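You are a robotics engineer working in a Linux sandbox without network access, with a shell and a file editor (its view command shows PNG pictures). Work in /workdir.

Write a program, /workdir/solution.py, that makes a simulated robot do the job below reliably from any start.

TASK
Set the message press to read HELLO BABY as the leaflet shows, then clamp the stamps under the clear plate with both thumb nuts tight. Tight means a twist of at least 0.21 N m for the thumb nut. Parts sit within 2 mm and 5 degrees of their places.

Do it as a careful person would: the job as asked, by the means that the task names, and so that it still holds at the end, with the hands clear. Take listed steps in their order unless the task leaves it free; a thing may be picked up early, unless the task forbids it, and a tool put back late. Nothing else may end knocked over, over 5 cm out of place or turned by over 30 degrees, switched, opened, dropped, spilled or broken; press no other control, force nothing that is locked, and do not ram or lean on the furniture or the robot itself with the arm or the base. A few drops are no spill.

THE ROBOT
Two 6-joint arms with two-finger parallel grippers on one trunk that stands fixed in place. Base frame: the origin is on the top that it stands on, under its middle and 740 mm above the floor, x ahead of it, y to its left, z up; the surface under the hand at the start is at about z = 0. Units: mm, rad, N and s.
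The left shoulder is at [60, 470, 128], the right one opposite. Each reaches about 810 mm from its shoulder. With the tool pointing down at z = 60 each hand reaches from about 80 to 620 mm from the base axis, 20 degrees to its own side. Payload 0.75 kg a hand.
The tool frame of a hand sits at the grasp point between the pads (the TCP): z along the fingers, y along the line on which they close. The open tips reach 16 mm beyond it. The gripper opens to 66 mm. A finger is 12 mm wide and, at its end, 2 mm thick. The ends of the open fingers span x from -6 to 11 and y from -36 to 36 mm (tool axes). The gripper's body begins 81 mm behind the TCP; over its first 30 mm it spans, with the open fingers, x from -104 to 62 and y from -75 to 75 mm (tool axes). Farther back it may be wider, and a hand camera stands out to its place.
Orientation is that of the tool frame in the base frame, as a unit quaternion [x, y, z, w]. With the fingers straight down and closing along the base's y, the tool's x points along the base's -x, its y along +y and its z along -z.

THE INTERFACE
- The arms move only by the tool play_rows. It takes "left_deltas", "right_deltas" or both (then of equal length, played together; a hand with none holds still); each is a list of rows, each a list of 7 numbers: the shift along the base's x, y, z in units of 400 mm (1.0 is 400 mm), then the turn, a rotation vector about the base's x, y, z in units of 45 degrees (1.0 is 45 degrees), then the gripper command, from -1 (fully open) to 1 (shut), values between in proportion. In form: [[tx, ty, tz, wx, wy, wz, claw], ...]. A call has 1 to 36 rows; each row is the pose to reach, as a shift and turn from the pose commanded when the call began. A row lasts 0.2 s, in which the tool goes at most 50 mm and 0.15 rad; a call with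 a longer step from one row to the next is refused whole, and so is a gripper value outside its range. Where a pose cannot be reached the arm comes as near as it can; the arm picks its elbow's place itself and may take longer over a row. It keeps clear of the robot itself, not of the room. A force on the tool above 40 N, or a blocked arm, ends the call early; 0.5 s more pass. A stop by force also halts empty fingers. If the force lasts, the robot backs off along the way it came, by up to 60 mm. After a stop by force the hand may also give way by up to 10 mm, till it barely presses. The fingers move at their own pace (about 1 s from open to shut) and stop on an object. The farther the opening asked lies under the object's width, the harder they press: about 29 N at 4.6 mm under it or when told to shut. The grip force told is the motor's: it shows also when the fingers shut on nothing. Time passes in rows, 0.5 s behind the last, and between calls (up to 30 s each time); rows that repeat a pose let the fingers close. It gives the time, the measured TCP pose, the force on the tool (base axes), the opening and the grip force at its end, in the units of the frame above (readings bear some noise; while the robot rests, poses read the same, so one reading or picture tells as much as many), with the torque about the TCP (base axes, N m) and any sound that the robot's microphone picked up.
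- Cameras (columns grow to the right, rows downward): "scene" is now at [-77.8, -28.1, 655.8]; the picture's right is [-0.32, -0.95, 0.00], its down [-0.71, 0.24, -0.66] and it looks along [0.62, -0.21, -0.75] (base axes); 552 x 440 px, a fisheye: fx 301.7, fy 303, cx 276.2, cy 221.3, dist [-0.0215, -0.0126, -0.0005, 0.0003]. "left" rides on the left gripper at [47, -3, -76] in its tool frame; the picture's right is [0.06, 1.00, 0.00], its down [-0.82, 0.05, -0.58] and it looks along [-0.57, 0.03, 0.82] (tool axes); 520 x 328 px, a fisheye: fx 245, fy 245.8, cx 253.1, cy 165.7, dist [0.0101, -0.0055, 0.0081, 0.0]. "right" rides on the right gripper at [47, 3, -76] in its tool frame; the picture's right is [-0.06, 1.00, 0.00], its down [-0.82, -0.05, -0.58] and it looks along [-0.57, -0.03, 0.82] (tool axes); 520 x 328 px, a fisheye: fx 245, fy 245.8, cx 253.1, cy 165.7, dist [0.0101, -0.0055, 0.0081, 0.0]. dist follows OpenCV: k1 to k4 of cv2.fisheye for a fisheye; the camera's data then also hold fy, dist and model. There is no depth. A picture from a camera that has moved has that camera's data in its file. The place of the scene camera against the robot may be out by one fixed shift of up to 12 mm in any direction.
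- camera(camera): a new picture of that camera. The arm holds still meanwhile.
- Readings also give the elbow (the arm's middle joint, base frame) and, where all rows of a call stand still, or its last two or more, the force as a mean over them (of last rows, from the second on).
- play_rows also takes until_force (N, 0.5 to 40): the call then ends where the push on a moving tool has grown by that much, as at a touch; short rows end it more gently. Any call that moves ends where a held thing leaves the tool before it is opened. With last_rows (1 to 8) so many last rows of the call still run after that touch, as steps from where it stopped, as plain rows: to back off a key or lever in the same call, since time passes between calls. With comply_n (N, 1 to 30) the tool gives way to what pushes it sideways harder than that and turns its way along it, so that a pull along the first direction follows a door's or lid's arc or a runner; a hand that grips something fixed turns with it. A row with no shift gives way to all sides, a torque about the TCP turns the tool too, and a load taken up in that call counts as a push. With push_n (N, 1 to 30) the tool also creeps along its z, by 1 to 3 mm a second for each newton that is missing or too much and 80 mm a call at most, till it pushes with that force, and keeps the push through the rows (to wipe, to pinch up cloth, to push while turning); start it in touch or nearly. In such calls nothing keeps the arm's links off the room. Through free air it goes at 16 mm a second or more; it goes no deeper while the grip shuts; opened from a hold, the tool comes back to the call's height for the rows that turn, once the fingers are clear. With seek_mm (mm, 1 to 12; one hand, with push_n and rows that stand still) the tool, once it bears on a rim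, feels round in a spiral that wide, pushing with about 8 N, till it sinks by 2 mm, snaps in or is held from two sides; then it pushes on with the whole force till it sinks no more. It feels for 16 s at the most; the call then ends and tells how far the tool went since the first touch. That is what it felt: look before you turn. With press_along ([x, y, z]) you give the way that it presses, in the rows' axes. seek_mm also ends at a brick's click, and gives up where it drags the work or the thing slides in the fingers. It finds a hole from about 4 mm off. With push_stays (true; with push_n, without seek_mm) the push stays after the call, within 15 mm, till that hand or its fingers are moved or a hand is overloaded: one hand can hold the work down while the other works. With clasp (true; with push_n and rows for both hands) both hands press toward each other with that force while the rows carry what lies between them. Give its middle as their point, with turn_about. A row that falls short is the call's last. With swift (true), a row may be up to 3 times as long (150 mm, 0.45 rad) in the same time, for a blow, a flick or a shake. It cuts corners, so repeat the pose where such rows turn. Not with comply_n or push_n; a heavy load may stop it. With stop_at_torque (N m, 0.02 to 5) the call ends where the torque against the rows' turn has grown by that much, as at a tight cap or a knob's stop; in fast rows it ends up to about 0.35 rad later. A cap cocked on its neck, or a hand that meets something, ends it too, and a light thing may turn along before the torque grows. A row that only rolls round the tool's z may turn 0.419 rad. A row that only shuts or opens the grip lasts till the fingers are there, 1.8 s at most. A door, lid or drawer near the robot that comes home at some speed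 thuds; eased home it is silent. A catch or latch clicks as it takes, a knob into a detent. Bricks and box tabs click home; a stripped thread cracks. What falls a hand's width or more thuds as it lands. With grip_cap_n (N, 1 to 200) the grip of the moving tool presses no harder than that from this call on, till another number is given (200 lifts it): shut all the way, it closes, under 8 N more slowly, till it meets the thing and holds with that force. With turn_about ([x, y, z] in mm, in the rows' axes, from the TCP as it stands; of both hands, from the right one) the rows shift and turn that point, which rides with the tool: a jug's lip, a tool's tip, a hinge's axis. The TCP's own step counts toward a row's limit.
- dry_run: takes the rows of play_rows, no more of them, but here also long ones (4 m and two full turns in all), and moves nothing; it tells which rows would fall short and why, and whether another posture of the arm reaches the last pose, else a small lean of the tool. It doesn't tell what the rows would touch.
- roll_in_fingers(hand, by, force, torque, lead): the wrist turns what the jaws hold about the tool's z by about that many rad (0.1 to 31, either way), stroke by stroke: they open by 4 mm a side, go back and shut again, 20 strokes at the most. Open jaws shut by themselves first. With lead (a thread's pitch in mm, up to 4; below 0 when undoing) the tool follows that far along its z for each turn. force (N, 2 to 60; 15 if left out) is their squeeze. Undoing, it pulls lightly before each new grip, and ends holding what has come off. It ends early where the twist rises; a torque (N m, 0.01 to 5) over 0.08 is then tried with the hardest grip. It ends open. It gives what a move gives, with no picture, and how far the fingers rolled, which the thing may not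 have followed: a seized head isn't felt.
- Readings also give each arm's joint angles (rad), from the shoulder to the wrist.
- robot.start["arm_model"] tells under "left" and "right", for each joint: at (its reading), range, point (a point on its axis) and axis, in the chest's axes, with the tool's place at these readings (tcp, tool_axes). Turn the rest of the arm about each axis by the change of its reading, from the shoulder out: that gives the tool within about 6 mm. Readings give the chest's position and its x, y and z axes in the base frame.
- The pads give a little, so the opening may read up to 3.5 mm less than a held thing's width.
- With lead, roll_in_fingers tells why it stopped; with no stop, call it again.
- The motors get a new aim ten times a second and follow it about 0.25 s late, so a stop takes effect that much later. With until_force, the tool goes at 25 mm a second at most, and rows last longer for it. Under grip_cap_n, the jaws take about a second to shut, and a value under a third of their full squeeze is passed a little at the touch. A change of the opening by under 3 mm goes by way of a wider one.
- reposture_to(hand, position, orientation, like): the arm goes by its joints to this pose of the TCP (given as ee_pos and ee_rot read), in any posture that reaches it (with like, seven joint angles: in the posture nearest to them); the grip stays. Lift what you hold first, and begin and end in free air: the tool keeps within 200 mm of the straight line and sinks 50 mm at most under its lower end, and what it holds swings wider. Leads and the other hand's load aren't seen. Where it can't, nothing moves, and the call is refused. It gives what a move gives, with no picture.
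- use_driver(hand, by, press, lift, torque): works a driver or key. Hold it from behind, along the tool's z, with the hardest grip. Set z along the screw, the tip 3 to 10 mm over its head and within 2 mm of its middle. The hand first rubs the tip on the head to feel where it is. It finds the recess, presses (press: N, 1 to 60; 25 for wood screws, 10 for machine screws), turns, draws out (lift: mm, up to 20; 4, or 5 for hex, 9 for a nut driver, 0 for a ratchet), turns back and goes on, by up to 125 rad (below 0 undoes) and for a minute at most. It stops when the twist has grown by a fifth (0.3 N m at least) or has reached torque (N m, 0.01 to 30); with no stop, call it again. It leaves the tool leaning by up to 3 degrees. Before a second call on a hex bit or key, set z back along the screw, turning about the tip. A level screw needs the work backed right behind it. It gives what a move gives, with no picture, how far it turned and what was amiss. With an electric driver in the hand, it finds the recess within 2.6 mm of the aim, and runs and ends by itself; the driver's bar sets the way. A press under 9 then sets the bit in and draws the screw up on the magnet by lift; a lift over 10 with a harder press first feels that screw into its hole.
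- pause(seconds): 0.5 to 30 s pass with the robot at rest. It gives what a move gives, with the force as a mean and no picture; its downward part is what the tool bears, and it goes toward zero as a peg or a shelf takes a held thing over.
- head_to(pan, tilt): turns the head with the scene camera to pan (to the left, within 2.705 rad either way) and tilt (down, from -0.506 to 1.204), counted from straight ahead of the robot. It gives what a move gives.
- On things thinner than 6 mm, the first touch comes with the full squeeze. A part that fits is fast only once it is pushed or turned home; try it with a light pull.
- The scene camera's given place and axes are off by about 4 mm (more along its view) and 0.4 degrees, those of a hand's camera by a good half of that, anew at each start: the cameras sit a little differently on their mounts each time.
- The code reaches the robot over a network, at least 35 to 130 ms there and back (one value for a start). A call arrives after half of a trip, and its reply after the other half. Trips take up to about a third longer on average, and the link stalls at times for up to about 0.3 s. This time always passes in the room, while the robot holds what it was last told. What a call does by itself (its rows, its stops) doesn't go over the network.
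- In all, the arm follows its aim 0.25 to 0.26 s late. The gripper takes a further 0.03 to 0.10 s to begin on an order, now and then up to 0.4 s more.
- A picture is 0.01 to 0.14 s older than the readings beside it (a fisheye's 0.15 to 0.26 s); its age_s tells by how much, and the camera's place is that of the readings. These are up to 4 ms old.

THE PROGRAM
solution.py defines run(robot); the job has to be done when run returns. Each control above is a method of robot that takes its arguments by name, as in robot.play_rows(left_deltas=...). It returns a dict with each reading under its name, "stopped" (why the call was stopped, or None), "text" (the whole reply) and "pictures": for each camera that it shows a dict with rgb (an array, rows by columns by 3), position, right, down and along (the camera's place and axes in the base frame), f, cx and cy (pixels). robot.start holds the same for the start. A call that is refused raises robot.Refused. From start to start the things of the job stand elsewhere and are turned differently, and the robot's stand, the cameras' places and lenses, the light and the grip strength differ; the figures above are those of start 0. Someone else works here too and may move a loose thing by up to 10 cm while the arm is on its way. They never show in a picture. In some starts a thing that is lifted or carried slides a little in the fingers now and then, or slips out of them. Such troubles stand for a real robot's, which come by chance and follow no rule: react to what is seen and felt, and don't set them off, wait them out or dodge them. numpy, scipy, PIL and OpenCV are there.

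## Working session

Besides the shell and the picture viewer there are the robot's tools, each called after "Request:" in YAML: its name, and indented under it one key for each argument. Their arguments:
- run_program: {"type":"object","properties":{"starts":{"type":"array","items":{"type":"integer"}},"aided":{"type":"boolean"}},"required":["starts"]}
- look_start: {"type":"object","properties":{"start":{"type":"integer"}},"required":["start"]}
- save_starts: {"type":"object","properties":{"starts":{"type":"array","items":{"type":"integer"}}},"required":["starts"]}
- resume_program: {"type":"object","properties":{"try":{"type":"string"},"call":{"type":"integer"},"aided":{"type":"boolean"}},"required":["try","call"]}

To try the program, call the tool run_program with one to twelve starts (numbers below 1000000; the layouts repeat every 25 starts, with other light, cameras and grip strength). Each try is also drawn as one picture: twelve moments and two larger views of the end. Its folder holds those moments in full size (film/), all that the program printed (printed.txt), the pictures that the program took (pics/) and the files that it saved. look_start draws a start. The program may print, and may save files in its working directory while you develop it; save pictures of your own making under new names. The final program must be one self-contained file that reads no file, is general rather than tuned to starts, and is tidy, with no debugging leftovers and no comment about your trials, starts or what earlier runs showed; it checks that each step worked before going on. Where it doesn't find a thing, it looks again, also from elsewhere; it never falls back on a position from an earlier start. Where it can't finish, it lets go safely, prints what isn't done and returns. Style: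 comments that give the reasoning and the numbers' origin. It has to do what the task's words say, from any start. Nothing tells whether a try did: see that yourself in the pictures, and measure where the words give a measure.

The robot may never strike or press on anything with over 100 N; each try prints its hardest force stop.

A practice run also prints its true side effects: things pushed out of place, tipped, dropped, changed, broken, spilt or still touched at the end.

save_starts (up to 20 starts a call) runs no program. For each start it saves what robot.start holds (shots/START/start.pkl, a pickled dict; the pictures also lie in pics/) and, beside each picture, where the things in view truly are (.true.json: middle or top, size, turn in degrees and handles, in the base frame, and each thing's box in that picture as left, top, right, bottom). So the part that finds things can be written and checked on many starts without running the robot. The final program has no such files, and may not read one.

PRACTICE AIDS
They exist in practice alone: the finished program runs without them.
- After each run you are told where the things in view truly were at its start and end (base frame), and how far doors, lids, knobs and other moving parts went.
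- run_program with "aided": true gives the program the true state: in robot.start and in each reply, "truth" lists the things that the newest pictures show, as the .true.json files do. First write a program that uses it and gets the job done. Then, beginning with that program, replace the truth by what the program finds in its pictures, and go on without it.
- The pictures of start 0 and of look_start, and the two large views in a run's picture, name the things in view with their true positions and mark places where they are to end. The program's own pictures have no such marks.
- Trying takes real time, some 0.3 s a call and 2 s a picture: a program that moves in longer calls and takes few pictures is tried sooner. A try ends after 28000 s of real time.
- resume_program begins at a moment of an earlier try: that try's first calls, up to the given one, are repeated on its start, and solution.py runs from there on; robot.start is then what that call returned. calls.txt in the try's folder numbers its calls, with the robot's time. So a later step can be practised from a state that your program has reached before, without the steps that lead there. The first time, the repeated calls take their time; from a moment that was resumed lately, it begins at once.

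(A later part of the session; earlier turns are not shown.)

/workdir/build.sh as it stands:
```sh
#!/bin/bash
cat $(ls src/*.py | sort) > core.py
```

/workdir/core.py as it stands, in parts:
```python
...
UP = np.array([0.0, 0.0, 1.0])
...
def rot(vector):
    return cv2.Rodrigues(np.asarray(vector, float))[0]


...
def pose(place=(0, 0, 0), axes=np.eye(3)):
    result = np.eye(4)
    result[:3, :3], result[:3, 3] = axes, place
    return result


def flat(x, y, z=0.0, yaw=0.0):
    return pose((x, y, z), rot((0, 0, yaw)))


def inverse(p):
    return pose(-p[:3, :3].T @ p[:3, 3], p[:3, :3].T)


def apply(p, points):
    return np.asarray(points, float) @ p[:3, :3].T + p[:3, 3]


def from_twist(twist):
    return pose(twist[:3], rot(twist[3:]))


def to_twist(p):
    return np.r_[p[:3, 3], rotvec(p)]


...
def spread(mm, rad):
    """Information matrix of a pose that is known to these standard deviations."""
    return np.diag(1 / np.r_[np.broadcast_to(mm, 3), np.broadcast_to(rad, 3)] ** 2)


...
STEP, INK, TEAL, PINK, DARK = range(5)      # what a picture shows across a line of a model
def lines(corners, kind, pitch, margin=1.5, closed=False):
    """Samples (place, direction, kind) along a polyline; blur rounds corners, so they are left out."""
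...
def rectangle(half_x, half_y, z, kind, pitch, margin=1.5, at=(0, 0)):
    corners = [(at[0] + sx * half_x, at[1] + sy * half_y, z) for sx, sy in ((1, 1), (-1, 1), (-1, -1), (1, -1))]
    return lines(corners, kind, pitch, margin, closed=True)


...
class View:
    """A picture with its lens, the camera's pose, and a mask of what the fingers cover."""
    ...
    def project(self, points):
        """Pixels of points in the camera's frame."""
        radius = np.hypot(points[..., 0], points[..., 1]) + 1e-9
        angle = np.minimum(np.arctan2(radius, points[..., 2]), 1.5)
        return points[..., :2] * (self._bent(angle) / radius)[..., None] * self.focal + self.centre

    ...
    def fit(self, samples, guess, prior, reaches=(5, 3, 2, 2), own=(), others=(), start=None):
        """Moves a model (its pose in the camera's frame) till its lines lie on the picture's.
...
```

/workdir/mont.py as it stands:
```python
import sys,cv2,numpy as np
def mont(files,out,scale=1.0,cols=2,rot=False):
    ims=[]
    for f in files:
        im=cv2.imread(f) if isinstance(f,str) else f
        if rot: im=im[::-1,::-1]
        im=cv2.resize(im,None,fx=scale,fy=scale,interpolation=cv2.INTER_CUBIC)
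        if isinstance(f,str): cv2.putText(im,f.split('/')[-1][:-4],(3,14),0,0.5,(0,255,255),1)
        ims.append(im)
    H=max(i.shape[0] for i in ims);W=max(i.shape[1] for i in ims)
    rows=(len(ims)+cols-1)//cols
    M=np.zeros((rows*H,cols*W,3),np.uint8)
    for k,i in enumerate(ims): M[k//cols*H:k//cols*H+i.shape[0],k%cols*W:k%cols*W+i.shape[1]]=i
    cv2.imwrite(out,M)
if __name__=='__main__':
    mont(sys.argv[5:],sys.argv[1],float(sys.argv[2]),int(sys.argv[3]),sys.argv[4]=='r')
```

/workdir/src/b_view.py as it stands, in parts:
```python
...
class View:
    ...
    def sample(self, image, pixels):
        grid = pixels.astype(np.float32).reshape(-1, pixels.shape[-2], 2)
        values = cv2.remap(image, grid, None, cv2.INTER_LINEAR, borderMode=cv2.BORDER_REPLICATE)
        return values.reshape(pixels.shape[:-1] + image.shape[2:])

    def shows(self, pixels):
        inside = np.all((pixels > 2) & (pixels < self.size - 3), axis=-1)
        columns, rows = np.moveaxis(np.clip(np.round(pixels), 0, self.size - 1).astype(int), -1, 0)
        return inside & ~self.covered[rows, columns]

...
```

```bash
cd /workdir
cat > src/c_models.py <<'E'

# ------------------------------------------------------------------ the things, in mm
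# All sizes were measured in close pictures from the hand cameras.

# A fingertip ends 16.6 mm beyond the TCP and its middle lies 3.3 mm toward the camera.
TIPS = np.array([3.3, 0.0, 16.6])


def finger_lines(opening):
    """The three straight outlines of each finger that the hand's camera sees (tool frame)."""
    outlines = (((7.3, 0.05, 16.6), (1.7, 0.05, 16.6), 1.2), ((-5.7, 1.2, 4.8), (-17.8, 4.6, -28.8), 3),
                ((15.4, 17.3, -18.6), (10.2, 6.9, 6.6), 2.3))
    samples = []
    for side in (1, -1):
        for a, b, pitch in outlines:
            ends = (np.array([a, b]) + (0, opening / 2, 0)) * (1, side, 1)
            samples.append(lines(ends[::side], DARK, pitch, margin=0))
    return np.vstack(samples)


def finger_slice(opening, side, back):
    """Corners of a finger's cross-section so far behind its tip."""
    half, inner, outer = 4.9 + 0.36 * back, opening / 2 + 0.1 * back, opening / 2 + 2.8 + 0.41 * back
    narrow = 4.9 + 0.21 * back
    return np.array([(TIPS[0] + x, side * y, TIPS[2] - back)
                     for x, y in ((-half, inner), (half, inner), (narrow, outer), (-narrow, outer))])

E
cat > src/d_kin.py <<'E'

# ------------------------------------------------------------------ an arm's geometry

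JOINTS = [0, 1, 3, 4, 5, 6]     # the readings list seven joints, of which the third is fixed


class Linkage:
    """Waist, shoulder, elbow and a roll-pitch-roll wrist, with the sizes of the robot's arm model."""

    def __init__(self, model, chest):
        points = np.array(model["point"])[JOINTS] + chest
        self.limits = np.array(model["range"])[JOINTS]
        self.hand = float(np.sign(model["axis"][0][2]))
        self.shoulder = points[1]
        reach = points[2] - points[1]
        self.upper = np.linalg.norm(reach)
        self.crank = math.acos(reach[2] / self.upper) - model["at"][1]
        self.fore = np.linalg.norm(points[4] - points[2])
        self.tool = np.linalg.norm(np.array(model["tcp"]) + chest - points[4])

    def frames(self, q):
        """The frames behind the waist, shoulder, elbow, forearm roll and wrist, and the tool's."""
        s = self.hand
        steps = (pose(self.shoulder, rot((0, 0, s * q[0]))), pose(axes=rot((0, q[1], 0))),
                 pose(self.upper * np.array([math.sin(self.crank), 0, math.cos(self.crank)]), rot((0, q[2], 0))),
                 flat(0, 0, self.fore, s * q[3]), pose(axes=rot((0, q[4], 0))), flat(0, 0, self.tool, s * q[5]))
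        return list(itertools.accumulate(steps, np.matmul))

    def forward(self, q):
        return self.frames(q)[-1]

    def jacobian(self, q):
        frames = self.frames(q)
        axes = np.array([f[:3, 1] if i in (1, 2, 4) else self.hand * f[:3, 2] for i, f in enumerate(frames)])
        return np.c_[np.cross(axes, frames[-1][:3, 3] - np.array([f[:3, 3] for f in frames])), axes].T

    def backward(self, p):
        """Joint angles with the elbow up, or None beyond the arm's length."""
        x, y, z = p[:3, 3] - self.tool * p[:3, 2] - self.shoulder
        waist, out = math.atan2(y, x), math.hypot(x, y)
        length = math.hypot(out, z)
        cosine = (length ** 2 - self.upper ** 2 - self.fore ** 2) / (2 * self.upper * self.fore)
        if abs(cosine) >= 1:
            return None
        bend = math.acos(cosine)
        lift = math.atan2(out, z) - math.atan2(self.fore * math.sin(bend), self.upper + self.fore * cosine)
        wrist = (rot((0, 0, waist)) @ rot((0, lift + bend, 0))).T @ p[:3, :3]
        return np.array([self.hand * waist, lift - self.crank, bend + self.crank,
                         self.hand * math.atan2(wrist[1, 2], wrist[0, 2]), math.acos(np.clip(wrist[2, 2], -1, 1)),
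                         self.hand * math.atan2(wrist[2, 1], -wrist[2, 0])])

    def loads(self, q):
        """Measures of the weight's lever on the upper arm, the forearm and the hand."""
        frames = self.frames(q)
        lever = np.cross(frames[-1][:3, 2], UP)
        return np.array([math.sin(q[1] + self.crank), math.sin(q[1] + q[2]),
                         -self.hand * lever @ frames[3][:3, 2], -lever @ frames[4][:3, 1]])

E
./build.sh
cat > ba2.py <<'E'
from core import *; import pickle
np.set_printoptions(linewidth=220,suppress=True,precision=2)
def fingers_mask(v,X,w):
    m=np.zeros(v.grey.shape,np.uint8)
    for s in(1,-1):
        pts=np.vstack([finger_slice(w,s,b) for b in np.arange(0,60,6)])
        cv2.fillConvexPoly(m,cv2.convexHull(v.project(apply(inverse(X),pts)).round().astype(np.int32)),1)
    v.covered|=cv2.dilate(m,np.ones((7,7),np.uint8))>0
    v.covered|=ndimage.binary_dilation(ndimage.binary_opening(v.grey<60,iterations=5),iterations=4)
def load(run,h):
    L=pickle.load(open(run+'/log.pkl','rb'));st=L[0][2];K=Linkage(st['arm_model'][h],np.array([0,0,128.]))
    D=[]
    for n,k,r in L:
        if h+'_joint angles' in r: last=r
        if n=='camera' and h in r['pictures']:
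            D.append(dict(v=View(r['pictures'][h]),q0=np.array(last[h+'_joint angles'])[JOINTS],w=last[h+'_grip_width'],tag=k.get('tag')))
    Xr=from_twist(np.mean([to_twist(inverse(K.forward(d['q0']))@d['v'].pose) for d in D],0))
    X=inverse(D[0]['v'].fit(finger_lines(D[0]['w']),inverse(Xr),spread(2.5,.004),(12,8,4,2,2)).pose)
    for d in D: d['q']=K.backward(d['v'].pose@inverse(Xr)); fingers_mask(d['v'],X,d['w'])
    return K,X,D
G0=dict(zt=20,px=13.1,py=11.2,row=21.95,pitch=25.35,zb=17.6,bx=55.3,by=112.1,ax=23.1,ay=75.2,fx=44,fy=100)
def model(g):
    zt=g['zt'];S=[rectangle(g['fx'],g['fy'],zt,STEP,5,4)]
    for x,n in((g['row'],5),(-g['row'],4)):
        for i in range(n): S.append(rectangle(g['px'],g['py'],zt,STEP,4.5,3,(x,(i-(n-1)/2)*g['pitch'])))
    for a in(1,-1):
        for b in(1,-1):
            c=np.array([(44.5,g['ay']),(g['bx'],g['ay']),(g['bx'],g['by']),(g['ax'],g['by']),(g['ax'],100.5)])*(a,b)
            S.append(lines(np.c_[c,[g['zb']]*5][::a*b],STEP,5,2))
    return np.vstack(S)
def true_q(K,q,x):
    l=K.loads(q);return q+x[:6]+np.array([0,x[6]*l[0]+x[7]*l[1],x[8]*l[1],x[9]*l[2],x[9]*l[3],0])
def solve(K,X,D,org,S,x=None,verbose=True):
    sd=np.r_[[.04]*6,[.02]*4,[1.,1.,2.5],[.003]*3,10,10,5,.01]
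    sd[16:18]=1e-3;sd[19]=1e-6
    x=np.zeros(20) if x is None else x
    cam=lambda d,x:K.forward(true_q(K,d['q'],x))@X@from_twist(x[10:16])
    obj=lambda x:flat(*(np.array(org)+x[16:19]),x[19])
    for reaches,pr in(((12,8,5),spread(4,.02)),((6,4,2),spread(1.5,.01)),((3,2,2),spread(1,.006)),((3,2,2),spread(1,.006))):
        for d in D: d['f']=d['v'].fit(S,inverse(cam(d,x))@obj(x),pr,reaches,start=d.pop('init',None))
        def res(x):
            out=[]
            for d in D:
                e=to_twist(inverse(d['f'].pose)@inverse(cam(d,x))@obj(x));d['e']=e
                C=np.linalg.inv(d['f'].information+1e-6*np.eye(6))*4+np.diag([.3]*3+[.002]*3)**2
                r=np.linalg.solve(np.linalg.cholesky(C),e);out.append(r/(1+r@r/20)**.25)
            return np.r_[np.concatenate(out),x/sd]
        for it in range(5):
            r=res(x);J=np.array([(res(x+np.eye(20)[j]*sd[j]*.01)-r)/(sd[j]*.01) for j in range(20)]).T
            x=x-np.linalg.lstsq(J*sd,r,rcond=None)[0]*sd
        res(x);E=np.array([d['e'] for d in D])
        if verbose: print('off',(x[:6]*1e3).round(),'flex',(x[6:10]*1e3).round(),'cam',x[10:13],(x[13:16]*1e3).round(),'z',x[18].round(2),'mad',1.48*np.median(abs(E),0)*[1,1,1,1e3,1e3,1e3],'q',np.median([d['f'].quality for d in D]).round(2))
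    for d in D: d['T']=inverse(obj(x))@cam(d,x)
    return x
if __name__=='__main__':
    old=pickle.load(open('ba.pkl','rb'));out={}
    for run in('runs/005_start4','runs/005_start6'):
        K,X,D=load(run,'right');print(X[:3,3])
        for d,o in zip(D,old[run][1]): d['init']=inverse(o['T'])
        x=solve(K,X,D,(295,-130,0),model(G0));out[run]=(K,X,D,x)
        print(np.array([d['f'].quality for d in D]))
    pickle.dump(out,open('ba2.pkl','wb'))
E
time python3 ba2.py
```

```text
[ 45.69   1.81 -76.59]
off [ -9.   6.  30.  16.   6. -22.] flex [  4.  -6. -28.  -2.] cam [0.3  0.7  0.17] [ 0.  1. -1.] z 0.69 mad [0.4  0.41 0.55 8.07 8.23 2.91] q 0.76
off [ -8.   7.  20.  15.   7. -22.] flex [  4.  -3. -21.  -3.] cam [ 0.06  1.22 -0.84] [-0.  2.  0.] z 1.03 mad [0.17 0.24 0.37 4.17 6.99 2.69] q 0.82
off [ -9.   6.  19.  16.   7. -22.] flex [  3.  -2. -20.  -3.] cam [ 0.07  1.27 -0.91] [0. 2. 0.] z 1.05 mad [0.16 0.24 0.3  3.42 4.87 2.93] q 0.81
off [ -9.   6.  19.  16.   7. -22.] flex [  3.  -2. -20.  -3.] cam [ 0.08  1.28 -0.91] [0. 2. 0.] z 1.03 mad [0.16 0.24 0.3  3.45 5.01 2.94] q 0.81
[0.85 0.83 0.76 0.75 0.76 0.84 0.77 0.86 0.82 0.81 0.88 0.8  0.81 0.78 0.85 0.87 0.85 0.81 0.81 0.78 0.85 0.81 0.82 0.82 0.78 0.82 0.72 0.79 0.87 0.88 0.78 0.82 0.81 0.83 0.78 0.8 ]
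[ 48.71   3.2  -75.96]
off [ -6.   5.  28.  18. -13. -44.] flex [  2.  -4. -24.  -3.] cam [-0.02 -0.25  0.14] [-3.  2.  0.] z 0.22 mad [ 0.31  0.54  0.48  5.35 10.43  2.73] q 0.78
off [ -6.   4.  23.  19. -12. -45.] flex [  4.  -4. -20.  -3.] cam [-0.08 -0.03 -0.65] [-3.  2.  0.] z 1.17 mad [0.27 0.32 0.32 3.77 7.04 2.4 ] q 0.83
off [ -6.   4.  22.  19. -12. -45.] flex [  4.  -3. -18.  -3.] cam [-0.08 -0.05 -0.62] [-3.  2.  0.] z 1.17 mad [0.25 0.33 0.29 3.64 4.58 2.11] q 0.83
off [ -6.   4.  22.  19. -12. -45.] flex [  4.  -3. -18.  -3.] cam [-0.08 -0.05 -0.62] [-3.  2.  0.] z 1.16 mad [0.25 0.33 0.29 3.6  4.54 2.11] q 0.83
[0.87 0.87 0.76 0.8  0.79 0.84 0.79 0.86 0.83 0.82 0.87 0.81 0.79 0.85 0.88 0.89 0.88 0.82 0.84 0.83 0.86 0.84 0.79 0.89 0.83 0.86 0.75 0.81 0.89 0.91 0.78 0.81 0.83 0.82 0.81 0.85]
real	0m46.669s
user	0m40.528s
sys	0m2.780s
```

```bash
cd /workdir; cat > sweep.py <<'E'
from ba2 import *
from mont import mont
out=pickle.load(open('ba2.pkl','rb'))
def avg(D,z,xr,yr,s=4,P=np.eye(4),maxd=400):
    xs=np.arange(xr[1],xr[0],-1/s);ys=np.arange(yr[1],yr[0],-1/s)
    X=apply(P,np.stack(np.broadcast_arrays(xs[:,None],ys[None,:],z),-1));A=0;W=1e-9
    for d in D:
        c=apply(inverse(d['T']),X);uv=d['v'].project(c);r=np.linalg.norm(c,axis=2);w=d['v'].shows(uv)*(r<maxd)/r**2
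        A=A+d['v'].sample(d['v'].rgb,uv)*w[...,None];W=W+w
    im=np.ascontiguousarray((A/W[...,None]).clip(0,255).astype(np.uint8)[...,::-1])
    st=10 if s<8 else 2
    for y in range(int(np.ceil(yr[0]/st))*st,int(yr[1]),st): c=int((yr[1]-y)*s);cv2.line(im,(c,0),(c,6),(0,255,255));cv2.putText(im,str(y),(c-10,16),0,.33,(0,255,255))
    for x in range(int(np.ceil(xr[0]/st))*st,int(xr[1]),st): c=int((xr[1]-x)*s);cv2.line(im,(0,c),(6,c),(0,255,255));cv2.putText(im,str(x),(8,c+4),0,.33,(0,255,255))
    return im
if __name__=='__main__':
    D=out['runs/005_start4'][2]
    a=np.hstack([avg(D,4,(-80,80),(60,130),4),avg(D,12,(-80,80),(125,320),4),avg(D,17,(-80,80),(0,130),4)])
    b=np.hstack([avg(D,z,(-16,16),(70,102),6) for z in(28,30,32,34,36,44,47,49)])
    c=np.hstack([avg(D,z,(-38,-6),(-3,29),6) for z in(20,18,16,15,14,12,10,8)])
    mont([a,np.vstack([b,c])],'v/a.png',1,1)
E
python3 sweep.py
```

```text
(no output)
```

View /workdir/v/a.png

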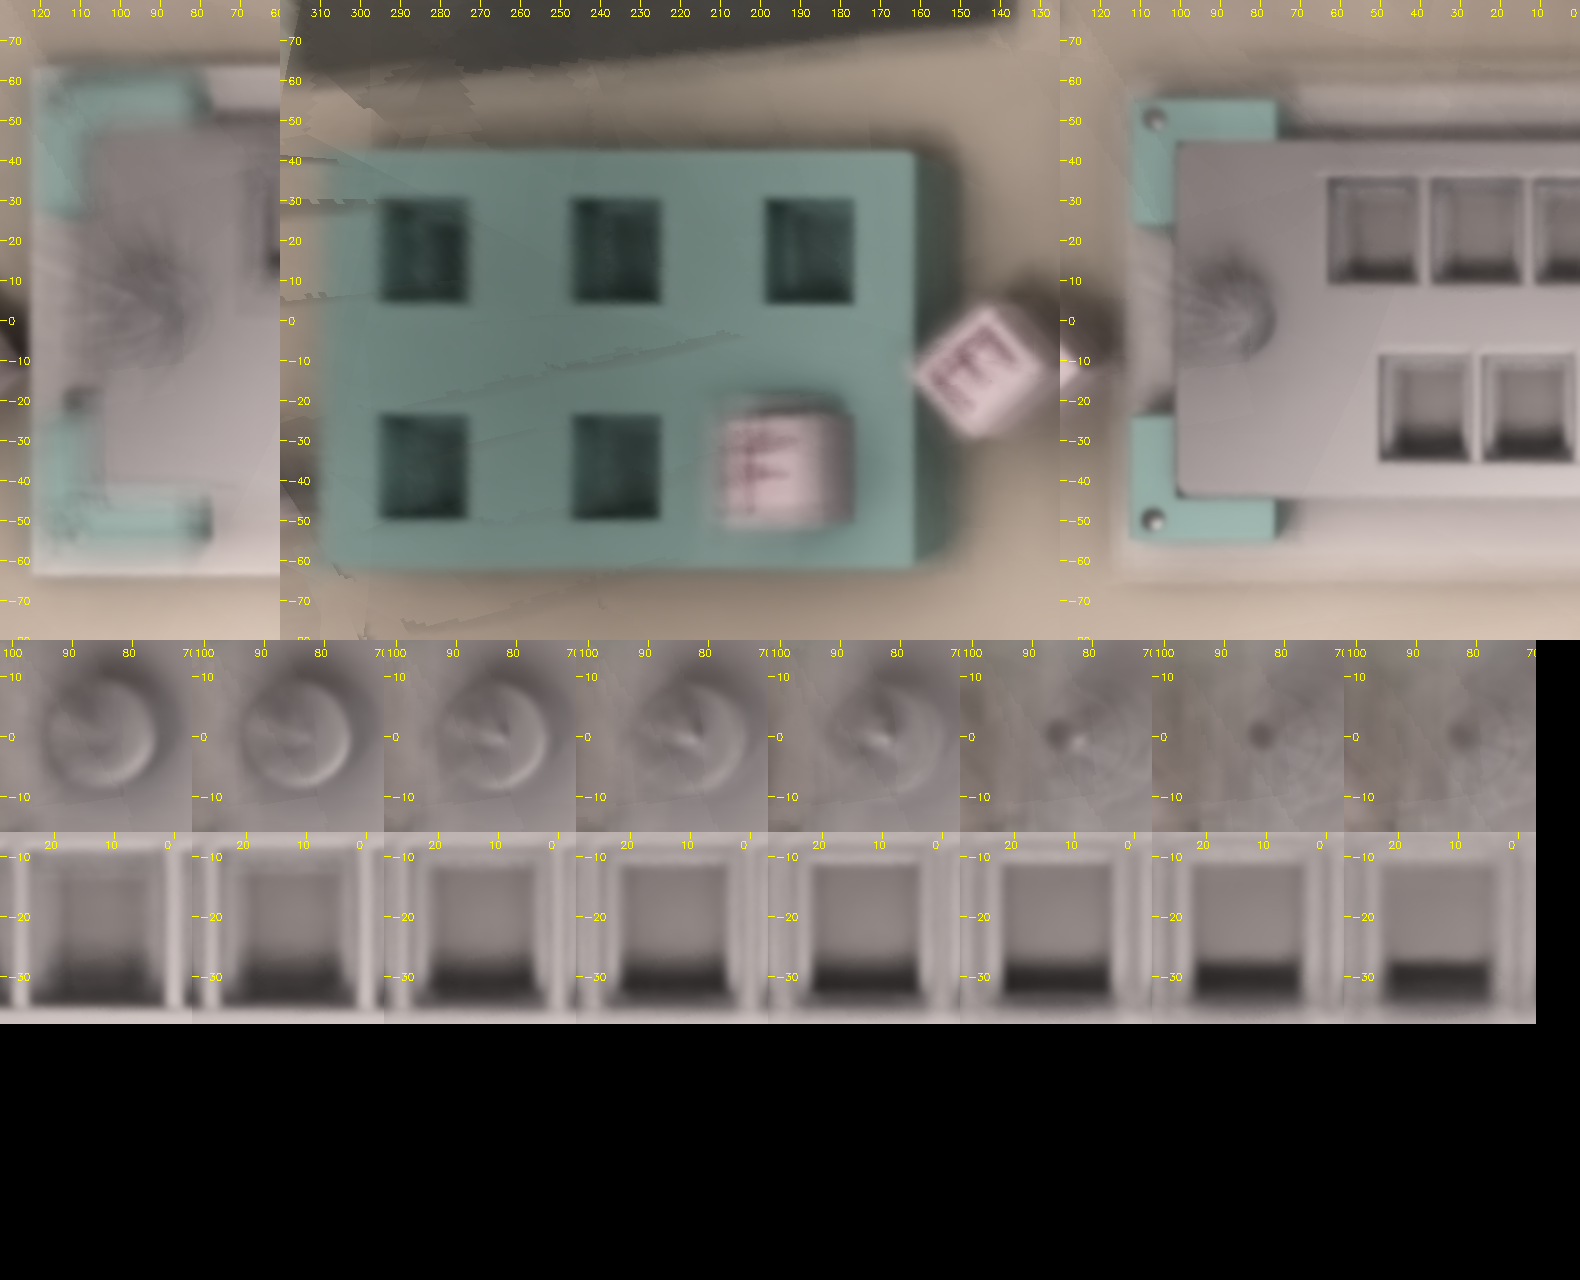

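```bash
cd /workdir; ls; ls src runs; cat build.sh; wc -l src/*.py
```

```text
__pycache__
an1.py
an2.py
ba.pkl
ba.py
ba2.pkl
ba2.py
build.sh
core.py
dev.py
em.py
fing.py
kin0.py
lst.py
mont.py
pics
runs
shots
solution.py
src
start0
sweep.py
v
vis0.py
zoom.py
runs:
002_start1
004_start0
005_start4
005_start6
006_start3

src:
a_geom.py
b_view.py
c_models.py
d_kin.py
#!/bin/bash
cat $(ls src/*.py | sort) > core.py
  113 src/a_geom.py
  166 src/b_view.py
   27 src/c_models.py
   58 src/d_kin.py
  364 total
```

```bash
cd /workdir; cat src/a_geom.py src/b_view.py
```

```text
import itertools
import math

import cv2
import numpy as np
from scipy import ndimage

DEG = math.pi / 180
UP = np.array([0.0, 0.0, 1.0])


class Trouble(Exception):
    """A step did not work; the message tells what was seen or felt."""


# ------------------------------------------------------------------ poses (4 x 4, mm and rad)

def rot(vector):
    return cv2.Rodrigues(np.asarray(vector, float))[0]


def rotvec(matrix):
    return cv2.Rodrigues(np.ascontiguousarray(matrix[:3, :3]))[0].ravel()


def pose(place=(0, 0, 0), axes=np.eye(3)):
    result = np.eye(4)
    result[:3, :3], result[:3, 3] = axes, place
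    return result


def flat(x, y, z=0.0, yaw=0.0):
    return pose((x, y, z), rot((0, 0, yaw)))


def inverse(p):
    return pose(-p[:3, :3].T @ p[:3, 3], p[:3, :3].T)


def apply(p, points):
    return np.asarray(points, float) @ p[:3, :3].T + p[:3, 3]


def from_twist(twist):
    return pose(twist[:3], rot(twist[3:]))


def to_twist(p):
    return np.r_[p[:3, 3], rotvec(p)]


def raised(p, height):
    return pose((0, 0, height)) @ p


def yaw_of(p):
    return math.atan2(p[1, 0], p[0, 0])


def tilt_of(p):
    return math.acos(np.clip(p[2, 2], -1, 1))


def apart(a, b):
    """Distance on the table between two poses."""
    return float(np.hypot(*(a[:2, 3] - b[:2, 3])))


def wrap(angle):
    return (angle + math.pi) % (2 * math.pi) - math.pi


def unit(vectors):
    return vectors / (np.linalg.norm(vectors, axis=-1, keepdims=True) + 1e-12)


def spread(mm, rad):
    """Information matrix of a pose that is known to these standard deviations."""
    return np.diag(1 / np.r_[np.broadcast_to(mm, 3), np.broadcast_to(rad, 3)] ** 2)


def box(p, low, high):
    """A box in the frame p, as the pose of its middle and its half sizes."""
    low, high = np.asarray(low, float), np.asarray(high, float)
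    return p @ pose((low + high) / 2), (high - low) / 2


def moved(p, boxes):
    return [(p @ middle, half) for middle, half in boxes]


def clearance(points, boxes):
    """Least distance of the points from the boxes; below zero inside one."""
    least = np.inf
    for middle, half in boxes:
        beyond = np.abs((points - middle[:3, 3]) @ middle[:3, :3]) - half
        gaps = np.linalg.norm(np.maximum(beyond, 0), axis=1) + np.minimum(beyond.max(axis=1), 0)
        least = min(least, gaps.min())
    return least


def hidden(points, boxes):
    """Which points (camera frame) lie behind one of the boxes."""
    result = np.zeros(len(points), bool)
    for middle, half in boxes:
        eye = -middle[:3, 3] @ middle[:3, :3]
        rays = points @ middle[:3, :3] + 1e-9
        # The box is shrunk a little so that it does not hide its own outline.
        a, b = (0.15 - half - eye) / rays, (half - 0.15 - eye) / rays
        enter, leave = np.minimum(a, b).max(axis=1), np.maximum(a, b).min(axis=1)
        result |= (enter < leave) & (enter < 1) & (leave > 0)
    return result


# ------------------------------------------------------------------ pictures and outline fitting

STEP, INK, TEAL, PINK, DARK = range(5)      # what a picture shows across a line of a model


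def lines(corners, kind, pitch, margin=1.5, closed=False):
    """Samples (place, direction, kind) along a polyline; blur rounds corners, so they are left out."""
    corners = np.asarray(corners, float)
    samples = []
    for a, b in zip(corners, np.roll(corners, -1, axis=0) if closed else corners[1:]):
        length = np.linalg.norm(b - a)
        inner = max(length - 2 * margin, 0.0)
        count = int(inner / pitch) + 1
        for s in (np.arange(count) + 0.5) / count * inner + (length - inner) / 2:
            samples.append(np.r_[a + (b - a) * s / length, (b - a) / length, kind])
    return np.array(samples)


def rectangle(half_x, half_y, z, kind, pitch, margin=1.5, at=(0, 0)):
    corners = [(at[0] + sx * half_x, at[1] + sy * half_y, z) for sx, sy in ((1, 1), (-1, 1), (-1, -1), (1, -1))]
    return lines(corners, kind, pitch, margin, closed=True)


def circle(radius, z, kind, count, at=(0, 0)):
    a = np.arange(count) * 2 * math.pi / count
    c, s, zero = np.cos(a), np.sin(a), np.zeros(count)
    return np.c_[at[0] + radius * c, at[1] + radius * s, zero + z, -s, c, zero, zero + kind]


def placed(p, samples):
    return np.c_[apply(p, samples[:, :3]), samples[:, 3:6] @ p[:3, :3].T, samples[:, 6]]


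class View:
    """A picture with its lens, the camera's pose, and a mask of what the fingers cover."""

    def __init__(self, picture):
        self.focal = np.array([picture["f"], picture.get("fy", picture["f"])])
        self.centre = np.array([picture["cx"], picture["cy"]])
        self.bend = np.asarray(picture.get("dist", np.zeros(4)), float)
        axes = np.array([picture["right"], picture["down"], picture["along"]], float).T
        u, _, vt = np.linalg.svd(axes)
        self.pose = pose(picture["position"], u @ vt)
        self.rgb = np.asarray(picture["rgb"], np.float32)
        red, green, blue = np.moveaxis(self.rgb, 2, 0)
        self.grey = self.rgb.mean(axis=2)
        self.layers = np.dstack([self.grey, red - green, blue - green])
        self.size = np.array(self.grey.shape[::-1])
        # The fisheye leaves the corners of the picture black.
        black = ndimage.binary_opening(self.rgb.max(axis=2) < 14, iterations=2)
        self.covered = ndimage.binary_dilation(black, iterations=4)

    def _bent(self, angle):
        return angle * (1 + sum(k * angle ** (2 * i + 2) for i, k in enumerate(self.bend)))

    def project(self, points):
        """Pixels of points in the camera's frame."""
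        radius = np.hypot(points[..., 0], points[..., 1]) + 1e-9
        angle = np.minimum(np.arctan2(radius, points[..., 2]), 1.5)
        return points[..., :2] * (self._bent(angle) / radius)[..., None] * self.focal + self.centre

    def pixels(self, points):
        """Pixels of points in the base frame."""
        return self.project(apply(inverse(self.pose), points))

    def rays(self, pixels):
        plane = (np.asarray(pixels, float) - self.centre) / self.focal
        bent = np.linalg.norm(plane, axis=-1) + 1e-9
        angle = bent
        for _ in range(5):
            angle = angle * bent / self._bent(angle)
        return np.concatenate([plane * (np.sin(angle) / bent)[..., None], np.cos(angle)[..., None]], axis=-1)

    def on_level(self, pixels, height):
        """Where the pixels' rays meet a level plane."""
        rays = self.rays(pixels) @ self.pose[:3, :3].T
        return self.pose[:3, 3] + rays * ((height - self.pose[2, 3]) / np.minimum(rays[..., 2], -1e-3))[..., None]

    def sample(self, image, pixels):
        grid = pixels.astype(np.float32).reshape(-1, pixels.shape[-2], 2)
        values = cv2.remap(image, grid, None, cv2.INTER_LINEAR, borderMode=cv2.BORDER_REPLICATE)
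        return values.reshape(pixels.shape[:-1] + image.shape[2:])

    def shows(self, pixels):
        inside = np.all((pixels > 2) & (pixels < self.size - 3), axis=-1)
        columns, rows = np.moveaxis(np.clip(np.round(pixels), 0, self.size - 1).astype(int), -1, 0)
        return inside & ~self.covered[rows, columns]

    def find_lines(self, samples, reach, blockers=()):
        """Looks across each sample (camera frame), up to reach pixels, for the line that it stands for.

        Gives the samples in view, the pixel found, the normal and a weight (zero: nothing found).
        """
        points = samples[:, :3]
        seen = np.flatnonzero(self.shows(self.project(points)) & ~hidden(points, blockers))
        if len(seen) < 3:
            return seen[:0], np.zeros((0, 2)), np.zeros((0, 2)), np.zeros(0)
        points, kind = points[seen], samples[seen, 6]
        at = self.project(points)
        along = unit(self.project(points + 0.3 * samples[seen, 3:6]) - at)
        normal = np.c_[-along[:, 1], along[:, 0]]
        offsets = np.arange(-reach - 4, reach + 4.1, 0.5)
        track = at[:, None] + normal[:, None] * offsets[None, :, None]
        profile = sum(self.sample(self.layers, track + side * along[:, None]) for side in (-1, 0, 1)) / 3
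        slope = ndimage.gaussian_filter1d(profile, 1.4 + reach / 5, axis=1, order=1) * 2
        answer = np.sqrt(slope[..., 0] ** 2 + 2 * (slope[..., 1:] ** 2).sum(axis=2))
        # Coloured and dark parts are sampled with their inside on the left, which gives the sign.
        inward = np.sign(np.einsum("ij,ij->i", self._inside(points, samples[seen, 3:6], at), normal))[:, None]
        answer[kind == TEAL] = (-2 * slope[..., 1] * inward)[kind == TEAL]
        answer[kind == PINK] = (slope[..., 1] * inward)[kind == PINK]
        answer[kind == DARK] = (-slope[..., 0] * inward)[kind == DARK]
        if np.any(kind == INK):
            # An ink stroke is 1.7 mm wide: the filter is matched to its width in this picture.
            width = 1.7 * self.focal[0] / np.linalg.norm(points[kind == INK], axis=1).mean()
            sigma = max(0.9, 0.35 * width)
            bend = ndimage.gaussian_filter1d(profile[kind == INK, :, 0], 2 * sigma, axis=1, order=2)
            answer[kind == INK] = 4 * sigma * bend
        answer, offsets = answer[:, 7:-7], offsets[7:-7]
        peaks = (answer[:, 1:-1] >= answer[:, :-2]) & (answer[:, 1:-1] > answer[:, 2:])
        merit = peaks * np.sqrt(np.clip(answer[:, 1:-1], 0, 25)) * np.exp(-0.5 * (offsets[1:-1] / (0.7 * reach)) ** 2)
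        best, rows = merit.argmax(axis=1) + 1, np.arange(len(seen))
        before, top, after = answer[rows, best - 1], answer[rows, best], answer[rows, best + 1]
        shift = offsets[best] + np.clip(0.25 * (before - after) / (before - 2 * top + after - 1e-9), -0.5, 0.5)
        # The grain gives slopes of about 1 grey level a pixel; from 6 on an edge counts in full.
        weight = np.clip((top - 1.2) / 5, 0, 1) * (merit.max(axis=1) > 0)
        return seen, at + normal * shift[:, None], normal, weight

    def _inside(self, points, directions, at):
        """Picture direction to the left of each sample, as seen from the camera."""
        return self.project(points + 0.3 * unit(np.cross(directions, points))) - at

    def fit(self, samples, guess, prior, reaches=(5, 3, 2, 2), own=(), others=(), start=None):
        """Moves a model (its pose in the camera's frame) till its lines lie on the picture's.

        prior is the information on the guess; own (model frame) and others (camera frame) are boxes
        that may hide lines.
        """
        p = guess if start is None else start
        for reach in reaches:
            seen, found, normal, weight = self.find_lines(placed(p, samples), reach, moved(p, own) + list(others))
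            if len(seen) < 6:
                return Fit(p, np.zeros((6, 6)), 0.0, 0)
            local = samples[seen, :3]
            for _ in range(4):
                points = apply(p, local)
                at = self.project(points)
                miss = np.einsum("ij,ij->i", found - at, normal)
                slope = np.stack([np.einsum("ij,ij->i", self.project(points + 0.05 * axis) - at, normal) / 0.05
                                  for axis in p[:3, :3].T], axis=1)
                jacobian = np.c_[slope, np.cross(local, slope)]
                # Cauchy weights; neighbouring samples err alike, so each counts as good to 0.7 pixel.
                trust = weight / (1 + (miss / (0.25 * reach)) ** 2) / 0.7 ** 2
                information = jacobian.T @ (jacobian * trust[:, None])
                pull = jacobian.T @ (trust * miss) - prior @ to_twist(inverse(guess) @ p)
                p = p @ from_twist(np.linalg.solve(information + prior, pull))
        agree = weight * np.exp(-0.5 * (miss / 0.8) ** 2)
        return Fit(p, information, float(agree.mean()), len(seen))


class Fit:
    """A fitted pose, its information matrix, the share of lines that agree, and how many were in view."""

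    def __init__(self, p, information, quality, count):
        self.pose, self.information, self.quality, self.count = p, information, quality, count
```

```bash
cd /workdir; cat src/c_models.py src/d_kin.py; cat dev.py; cat lst.py; cat mont.py zoom.py
```

```text
# ------------------------------------------------------------------ the things, in mm
# All sizes were measured in close pictures from the hand cameras.

# A fingertip ends 16.6 mm beyond the TCP and its middle lies 3.3 mm toward the camera.
TIPS = np.array([3.3, 0.0, 16.6])


def finger_lines(opening):
    """The three straight outlines of each finger that the hand's camera sees (tool frame)."""
    outlines = (((7.3, 0.05, 16.6), (1.7, 0.05, 16.6), 1.2), ((-5.7, 1.2, 4.8), (-17.8, 4.6, -28.8), 3),
                ((15.4, 17.3, -18.6), (10.2, 6.9, 6.6), 2.3))
    samples = []
    for side in (1, -1):
        for a, b, pitch in outlines:
            ends = (np.array([a, b]) + (0, opening / 2, 0)) * (1, side, 1)
            samples.append(lines(ends[::side], DARK, pitch, margin=0))
    return np.vstack(samples)


def finger_slice(opening, side, back):
    """Corners of a finger's cross-section so far behind its tip."""
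    half, inner, outer = 4.9 + 0.36 * back, opening / 2 + 0.1 * back, opening / 2 + 2.8 + 0.41 * back
    narrow = 4.9 + 0.21 * back
    return np.array([(TIPS[0] + x, side * y, TIPS[2] - back)
                     for x, y in ((-half, inner), (half, inner), (narrow, outer), (-narrow, outer))])


# ------------------------------------------------------------------ an arm's geometry

JOINTS = [0, 1, 3, 4, 5, 6]     # the readings list seven joints, of which the third is fixed


class Linkage:
    """Waist, shoulder, elbow and a roll-pitch-roll wrist, with the sizes of the robot's arm model."""

    def __init__(self, model, chest):
        points = np.array(model["point"])[JOINTS] + chest
        self.limits = np.array(model["range"])[JOINTS]
        self.hand = float(np.sign(model["axis"][0][2]))
        self.shoulder = points[1]
        reach = points[2] - points[1]
        self.upper = np.linalg.norm(reach)
        self.crank = math.acos(reach[2] / self.upper) - model["at"][1]
        self.fore = np.linalg.norm(points[4] - points[2])
        self.tool = np.linalg.norm(np.array(model["tcp"]) + chest - points[4])

    def frames(self, q):
        """The frames behind the waist, shoulder, elbow, forearm roll and wrist, and the tool's."""
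        s = self.hand
        steps = (pose(self.shoulder, rot((0, 0, s * q[0]))), pose(axes=rot((0, q[1], 0))),
                 pose(self.upper * np.array([math.sin(self.crank), 0, math.cos(self.crank)]), rot((0, q[2], 0))),
                 flat(0, 0, self.fore, s * q[3]), pose(axes=rot((0, q[4], 0))), flat(0, 0, self.tool, s * q[5]))
        return list(itertools.accumulate(steps, np.matmul))

    def forward(self, q):
        return self.frames(q)[-1]

    def jacobian(self, q):
        frames = self.frames(q)
        axes = np.array([f[:3, 1] if i in (1, 2, 4) else self.hand * f[:3, 2] for i, f in enumerate(frames)])
        return np.c_[np.cross(axes, frames[-1][:3, 3] - np.array([f[:3, 3] for f in frames])), axes].T

    def backward(self, p):
        """Joint angles with the elbow up, or None beyond the arm's length."""
        x, y, z = p[:3, 3] - self.tool * p[:3, 2] - self.shoulder
        waist, out = math.atan2(y, x), math.hypot(x, y)
        length = math.hypot(out, z)
        cosine = (length ** 2 - self.upper ** 2 - self.fore ** 2) / (2 * self.upper * self.fore)
        if abs(cosine) >= 1:
            return None
        bend = math.acos(cosine)
        lift = math.atan2(out, z) - math.atan2(self.fore * math.sin(bend), self.upper + self.fore * cosine)
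        wrist = (rot((0, 0, waist)) @ rot((0, lift + bend, 0))).T @ p[:3, :3]
        return np.array([self.hand * waist, lift - self.crank, bend + self.crank,
                         self.hand * math.atan2(wrist[1, 2], wrist[0, 2]), math.acos(np.clip(wrist[2, 2], -1, 1)),
                         self.hand * math.atan2(wrist[2, 1], -wrist[2, 0])])

    def loads(self, q):
        """Measures of the weight's lever on the upper arm, the forearm and the hand."""
        frames = self.frames(q)
        lever = np.cross(frames[-1][:3, 2], UP)
        return np.array([math.sin(q[1] + self.crank), math.sin(q[1] + q[2]),
                         -self.hand * lever @ frames[3][:3, 2], -lever @ frames[4][:3, 1]])

"""dev helpers: logging proxy"""
import pickle, numpy as np
class Log:
    def __init__(s,robot): s._r=robot; s.start=robot.start; s.Refused=robot.Refused; s.log=[('start',{},robot.start)]; s.tag=None
    def __getattr__(s,n):
        f=getattr(s._r,n)
        def g(**k):
            r=f(**k); s.log.append((n,dict(k,tag=s.tag),r)); return r
        return g
    def save(s): pickle.dump(s.log,open('log.pkl','wb'))
import json,sys,pickle
for s in map(int,sys.argv[1:]):
    T={}
    for c in ['scene','left','right']:
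        for t in json.load(open(f'shots/{s}/pics/000_{c}.true.json'))['things']:
            T[(t['name'],tuple(t['centre']))]=t
    st=pickle.load(open(f'shots/{s}/start.pkl','rb'))
    print('==',s,st['head pan, tilt'],st['pictures']['scene']['position'],st['chest position'])
    print('  '+'; '.join(f"{t['name'].replace('letter ','').replace(' stamp','')} {int(t['centre'][0])},{int(t['centre'][1])},{int(t['centre'][2])} y{int(t['yaw'])}"+(f" TILT{t['tilt']}" if t['tilt'] else '') for k,t in sorted(T.items())))
import sys,cv2,numpy as np
def mont(files,out,scale=1.0,cols=2,rot=False):
    ims=[]
    for f in files:
        im=cv2.imread(f) if isinstance(f,str) else f
        if rot: im=im[::-1,::-1]
        im=cv2.resize(im,None,fx=scale,fy=scale,interpolation=cv2.INTER_CUBIC)
        if isinstance(f,str): cv2.putText(im,f.split('/')[-1][:-4],(3,14),0,0.5,(0,255,255),1)
        ims.append(im)
    H=max(i.shape[0] for i in ims);W=max(i.shape[1] for i in ims)
    rows=(len(ims)+cols-1)//cols
    M=np.zeros((rows*H,cols*W,3),np.uint8)
    for k,i in enumerate(ims): M[k//cols*H:k//cols*H+i.shape[0],k%cols*W:k%cols*W+i.shape[1]]=i
    cv2.imwrite(out,M)
if __name__=='__main__':
    mont(sys.argv[5:],sys.argv[1],float(sys.argv[2]),int(sys.argv[3]),sys.argv[4]=='r')
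import pickle,cv2,numpy as np
def pics(d,cam=None):
    L=pickle.load(open(d+'/log.pkl','rb'))
    return [p for n,k,r in L if n=='camera' for c,p in r['pictures'].items() if cam in(None,c)]
def zoom(rgb,box=None,s=3,grid=True):
    x0,y0,x1,y1=box or (0,0,rgb.shape[1],rgb.shape[0])
    im=cv2.resize(np.ascontiguousarray(rgb[y0:y1,x0:x1,::-1]),None,fx=s,fy=s,interpolation=cv2.INTER_CUBIC)
    if grid:
        for x in range((x0+19)//20*20,x1,20): X=int((x-x0+.5)*s); cv2.line(im,(X,0),(X,8),(0,255,255)); cv2.putText(im,str(x),(X-10,20),0,0.35,(0,255,255))
        for y in range((y0+19)//20*20,y1,20): Y=int((y-y0+.5)*s); cv2.line(im,(0,Y),(8,Y),(0,255,255)); cv2.putText(im,str(y),(10,Y+4),0,0.35,(0,255,255))
    return im
```

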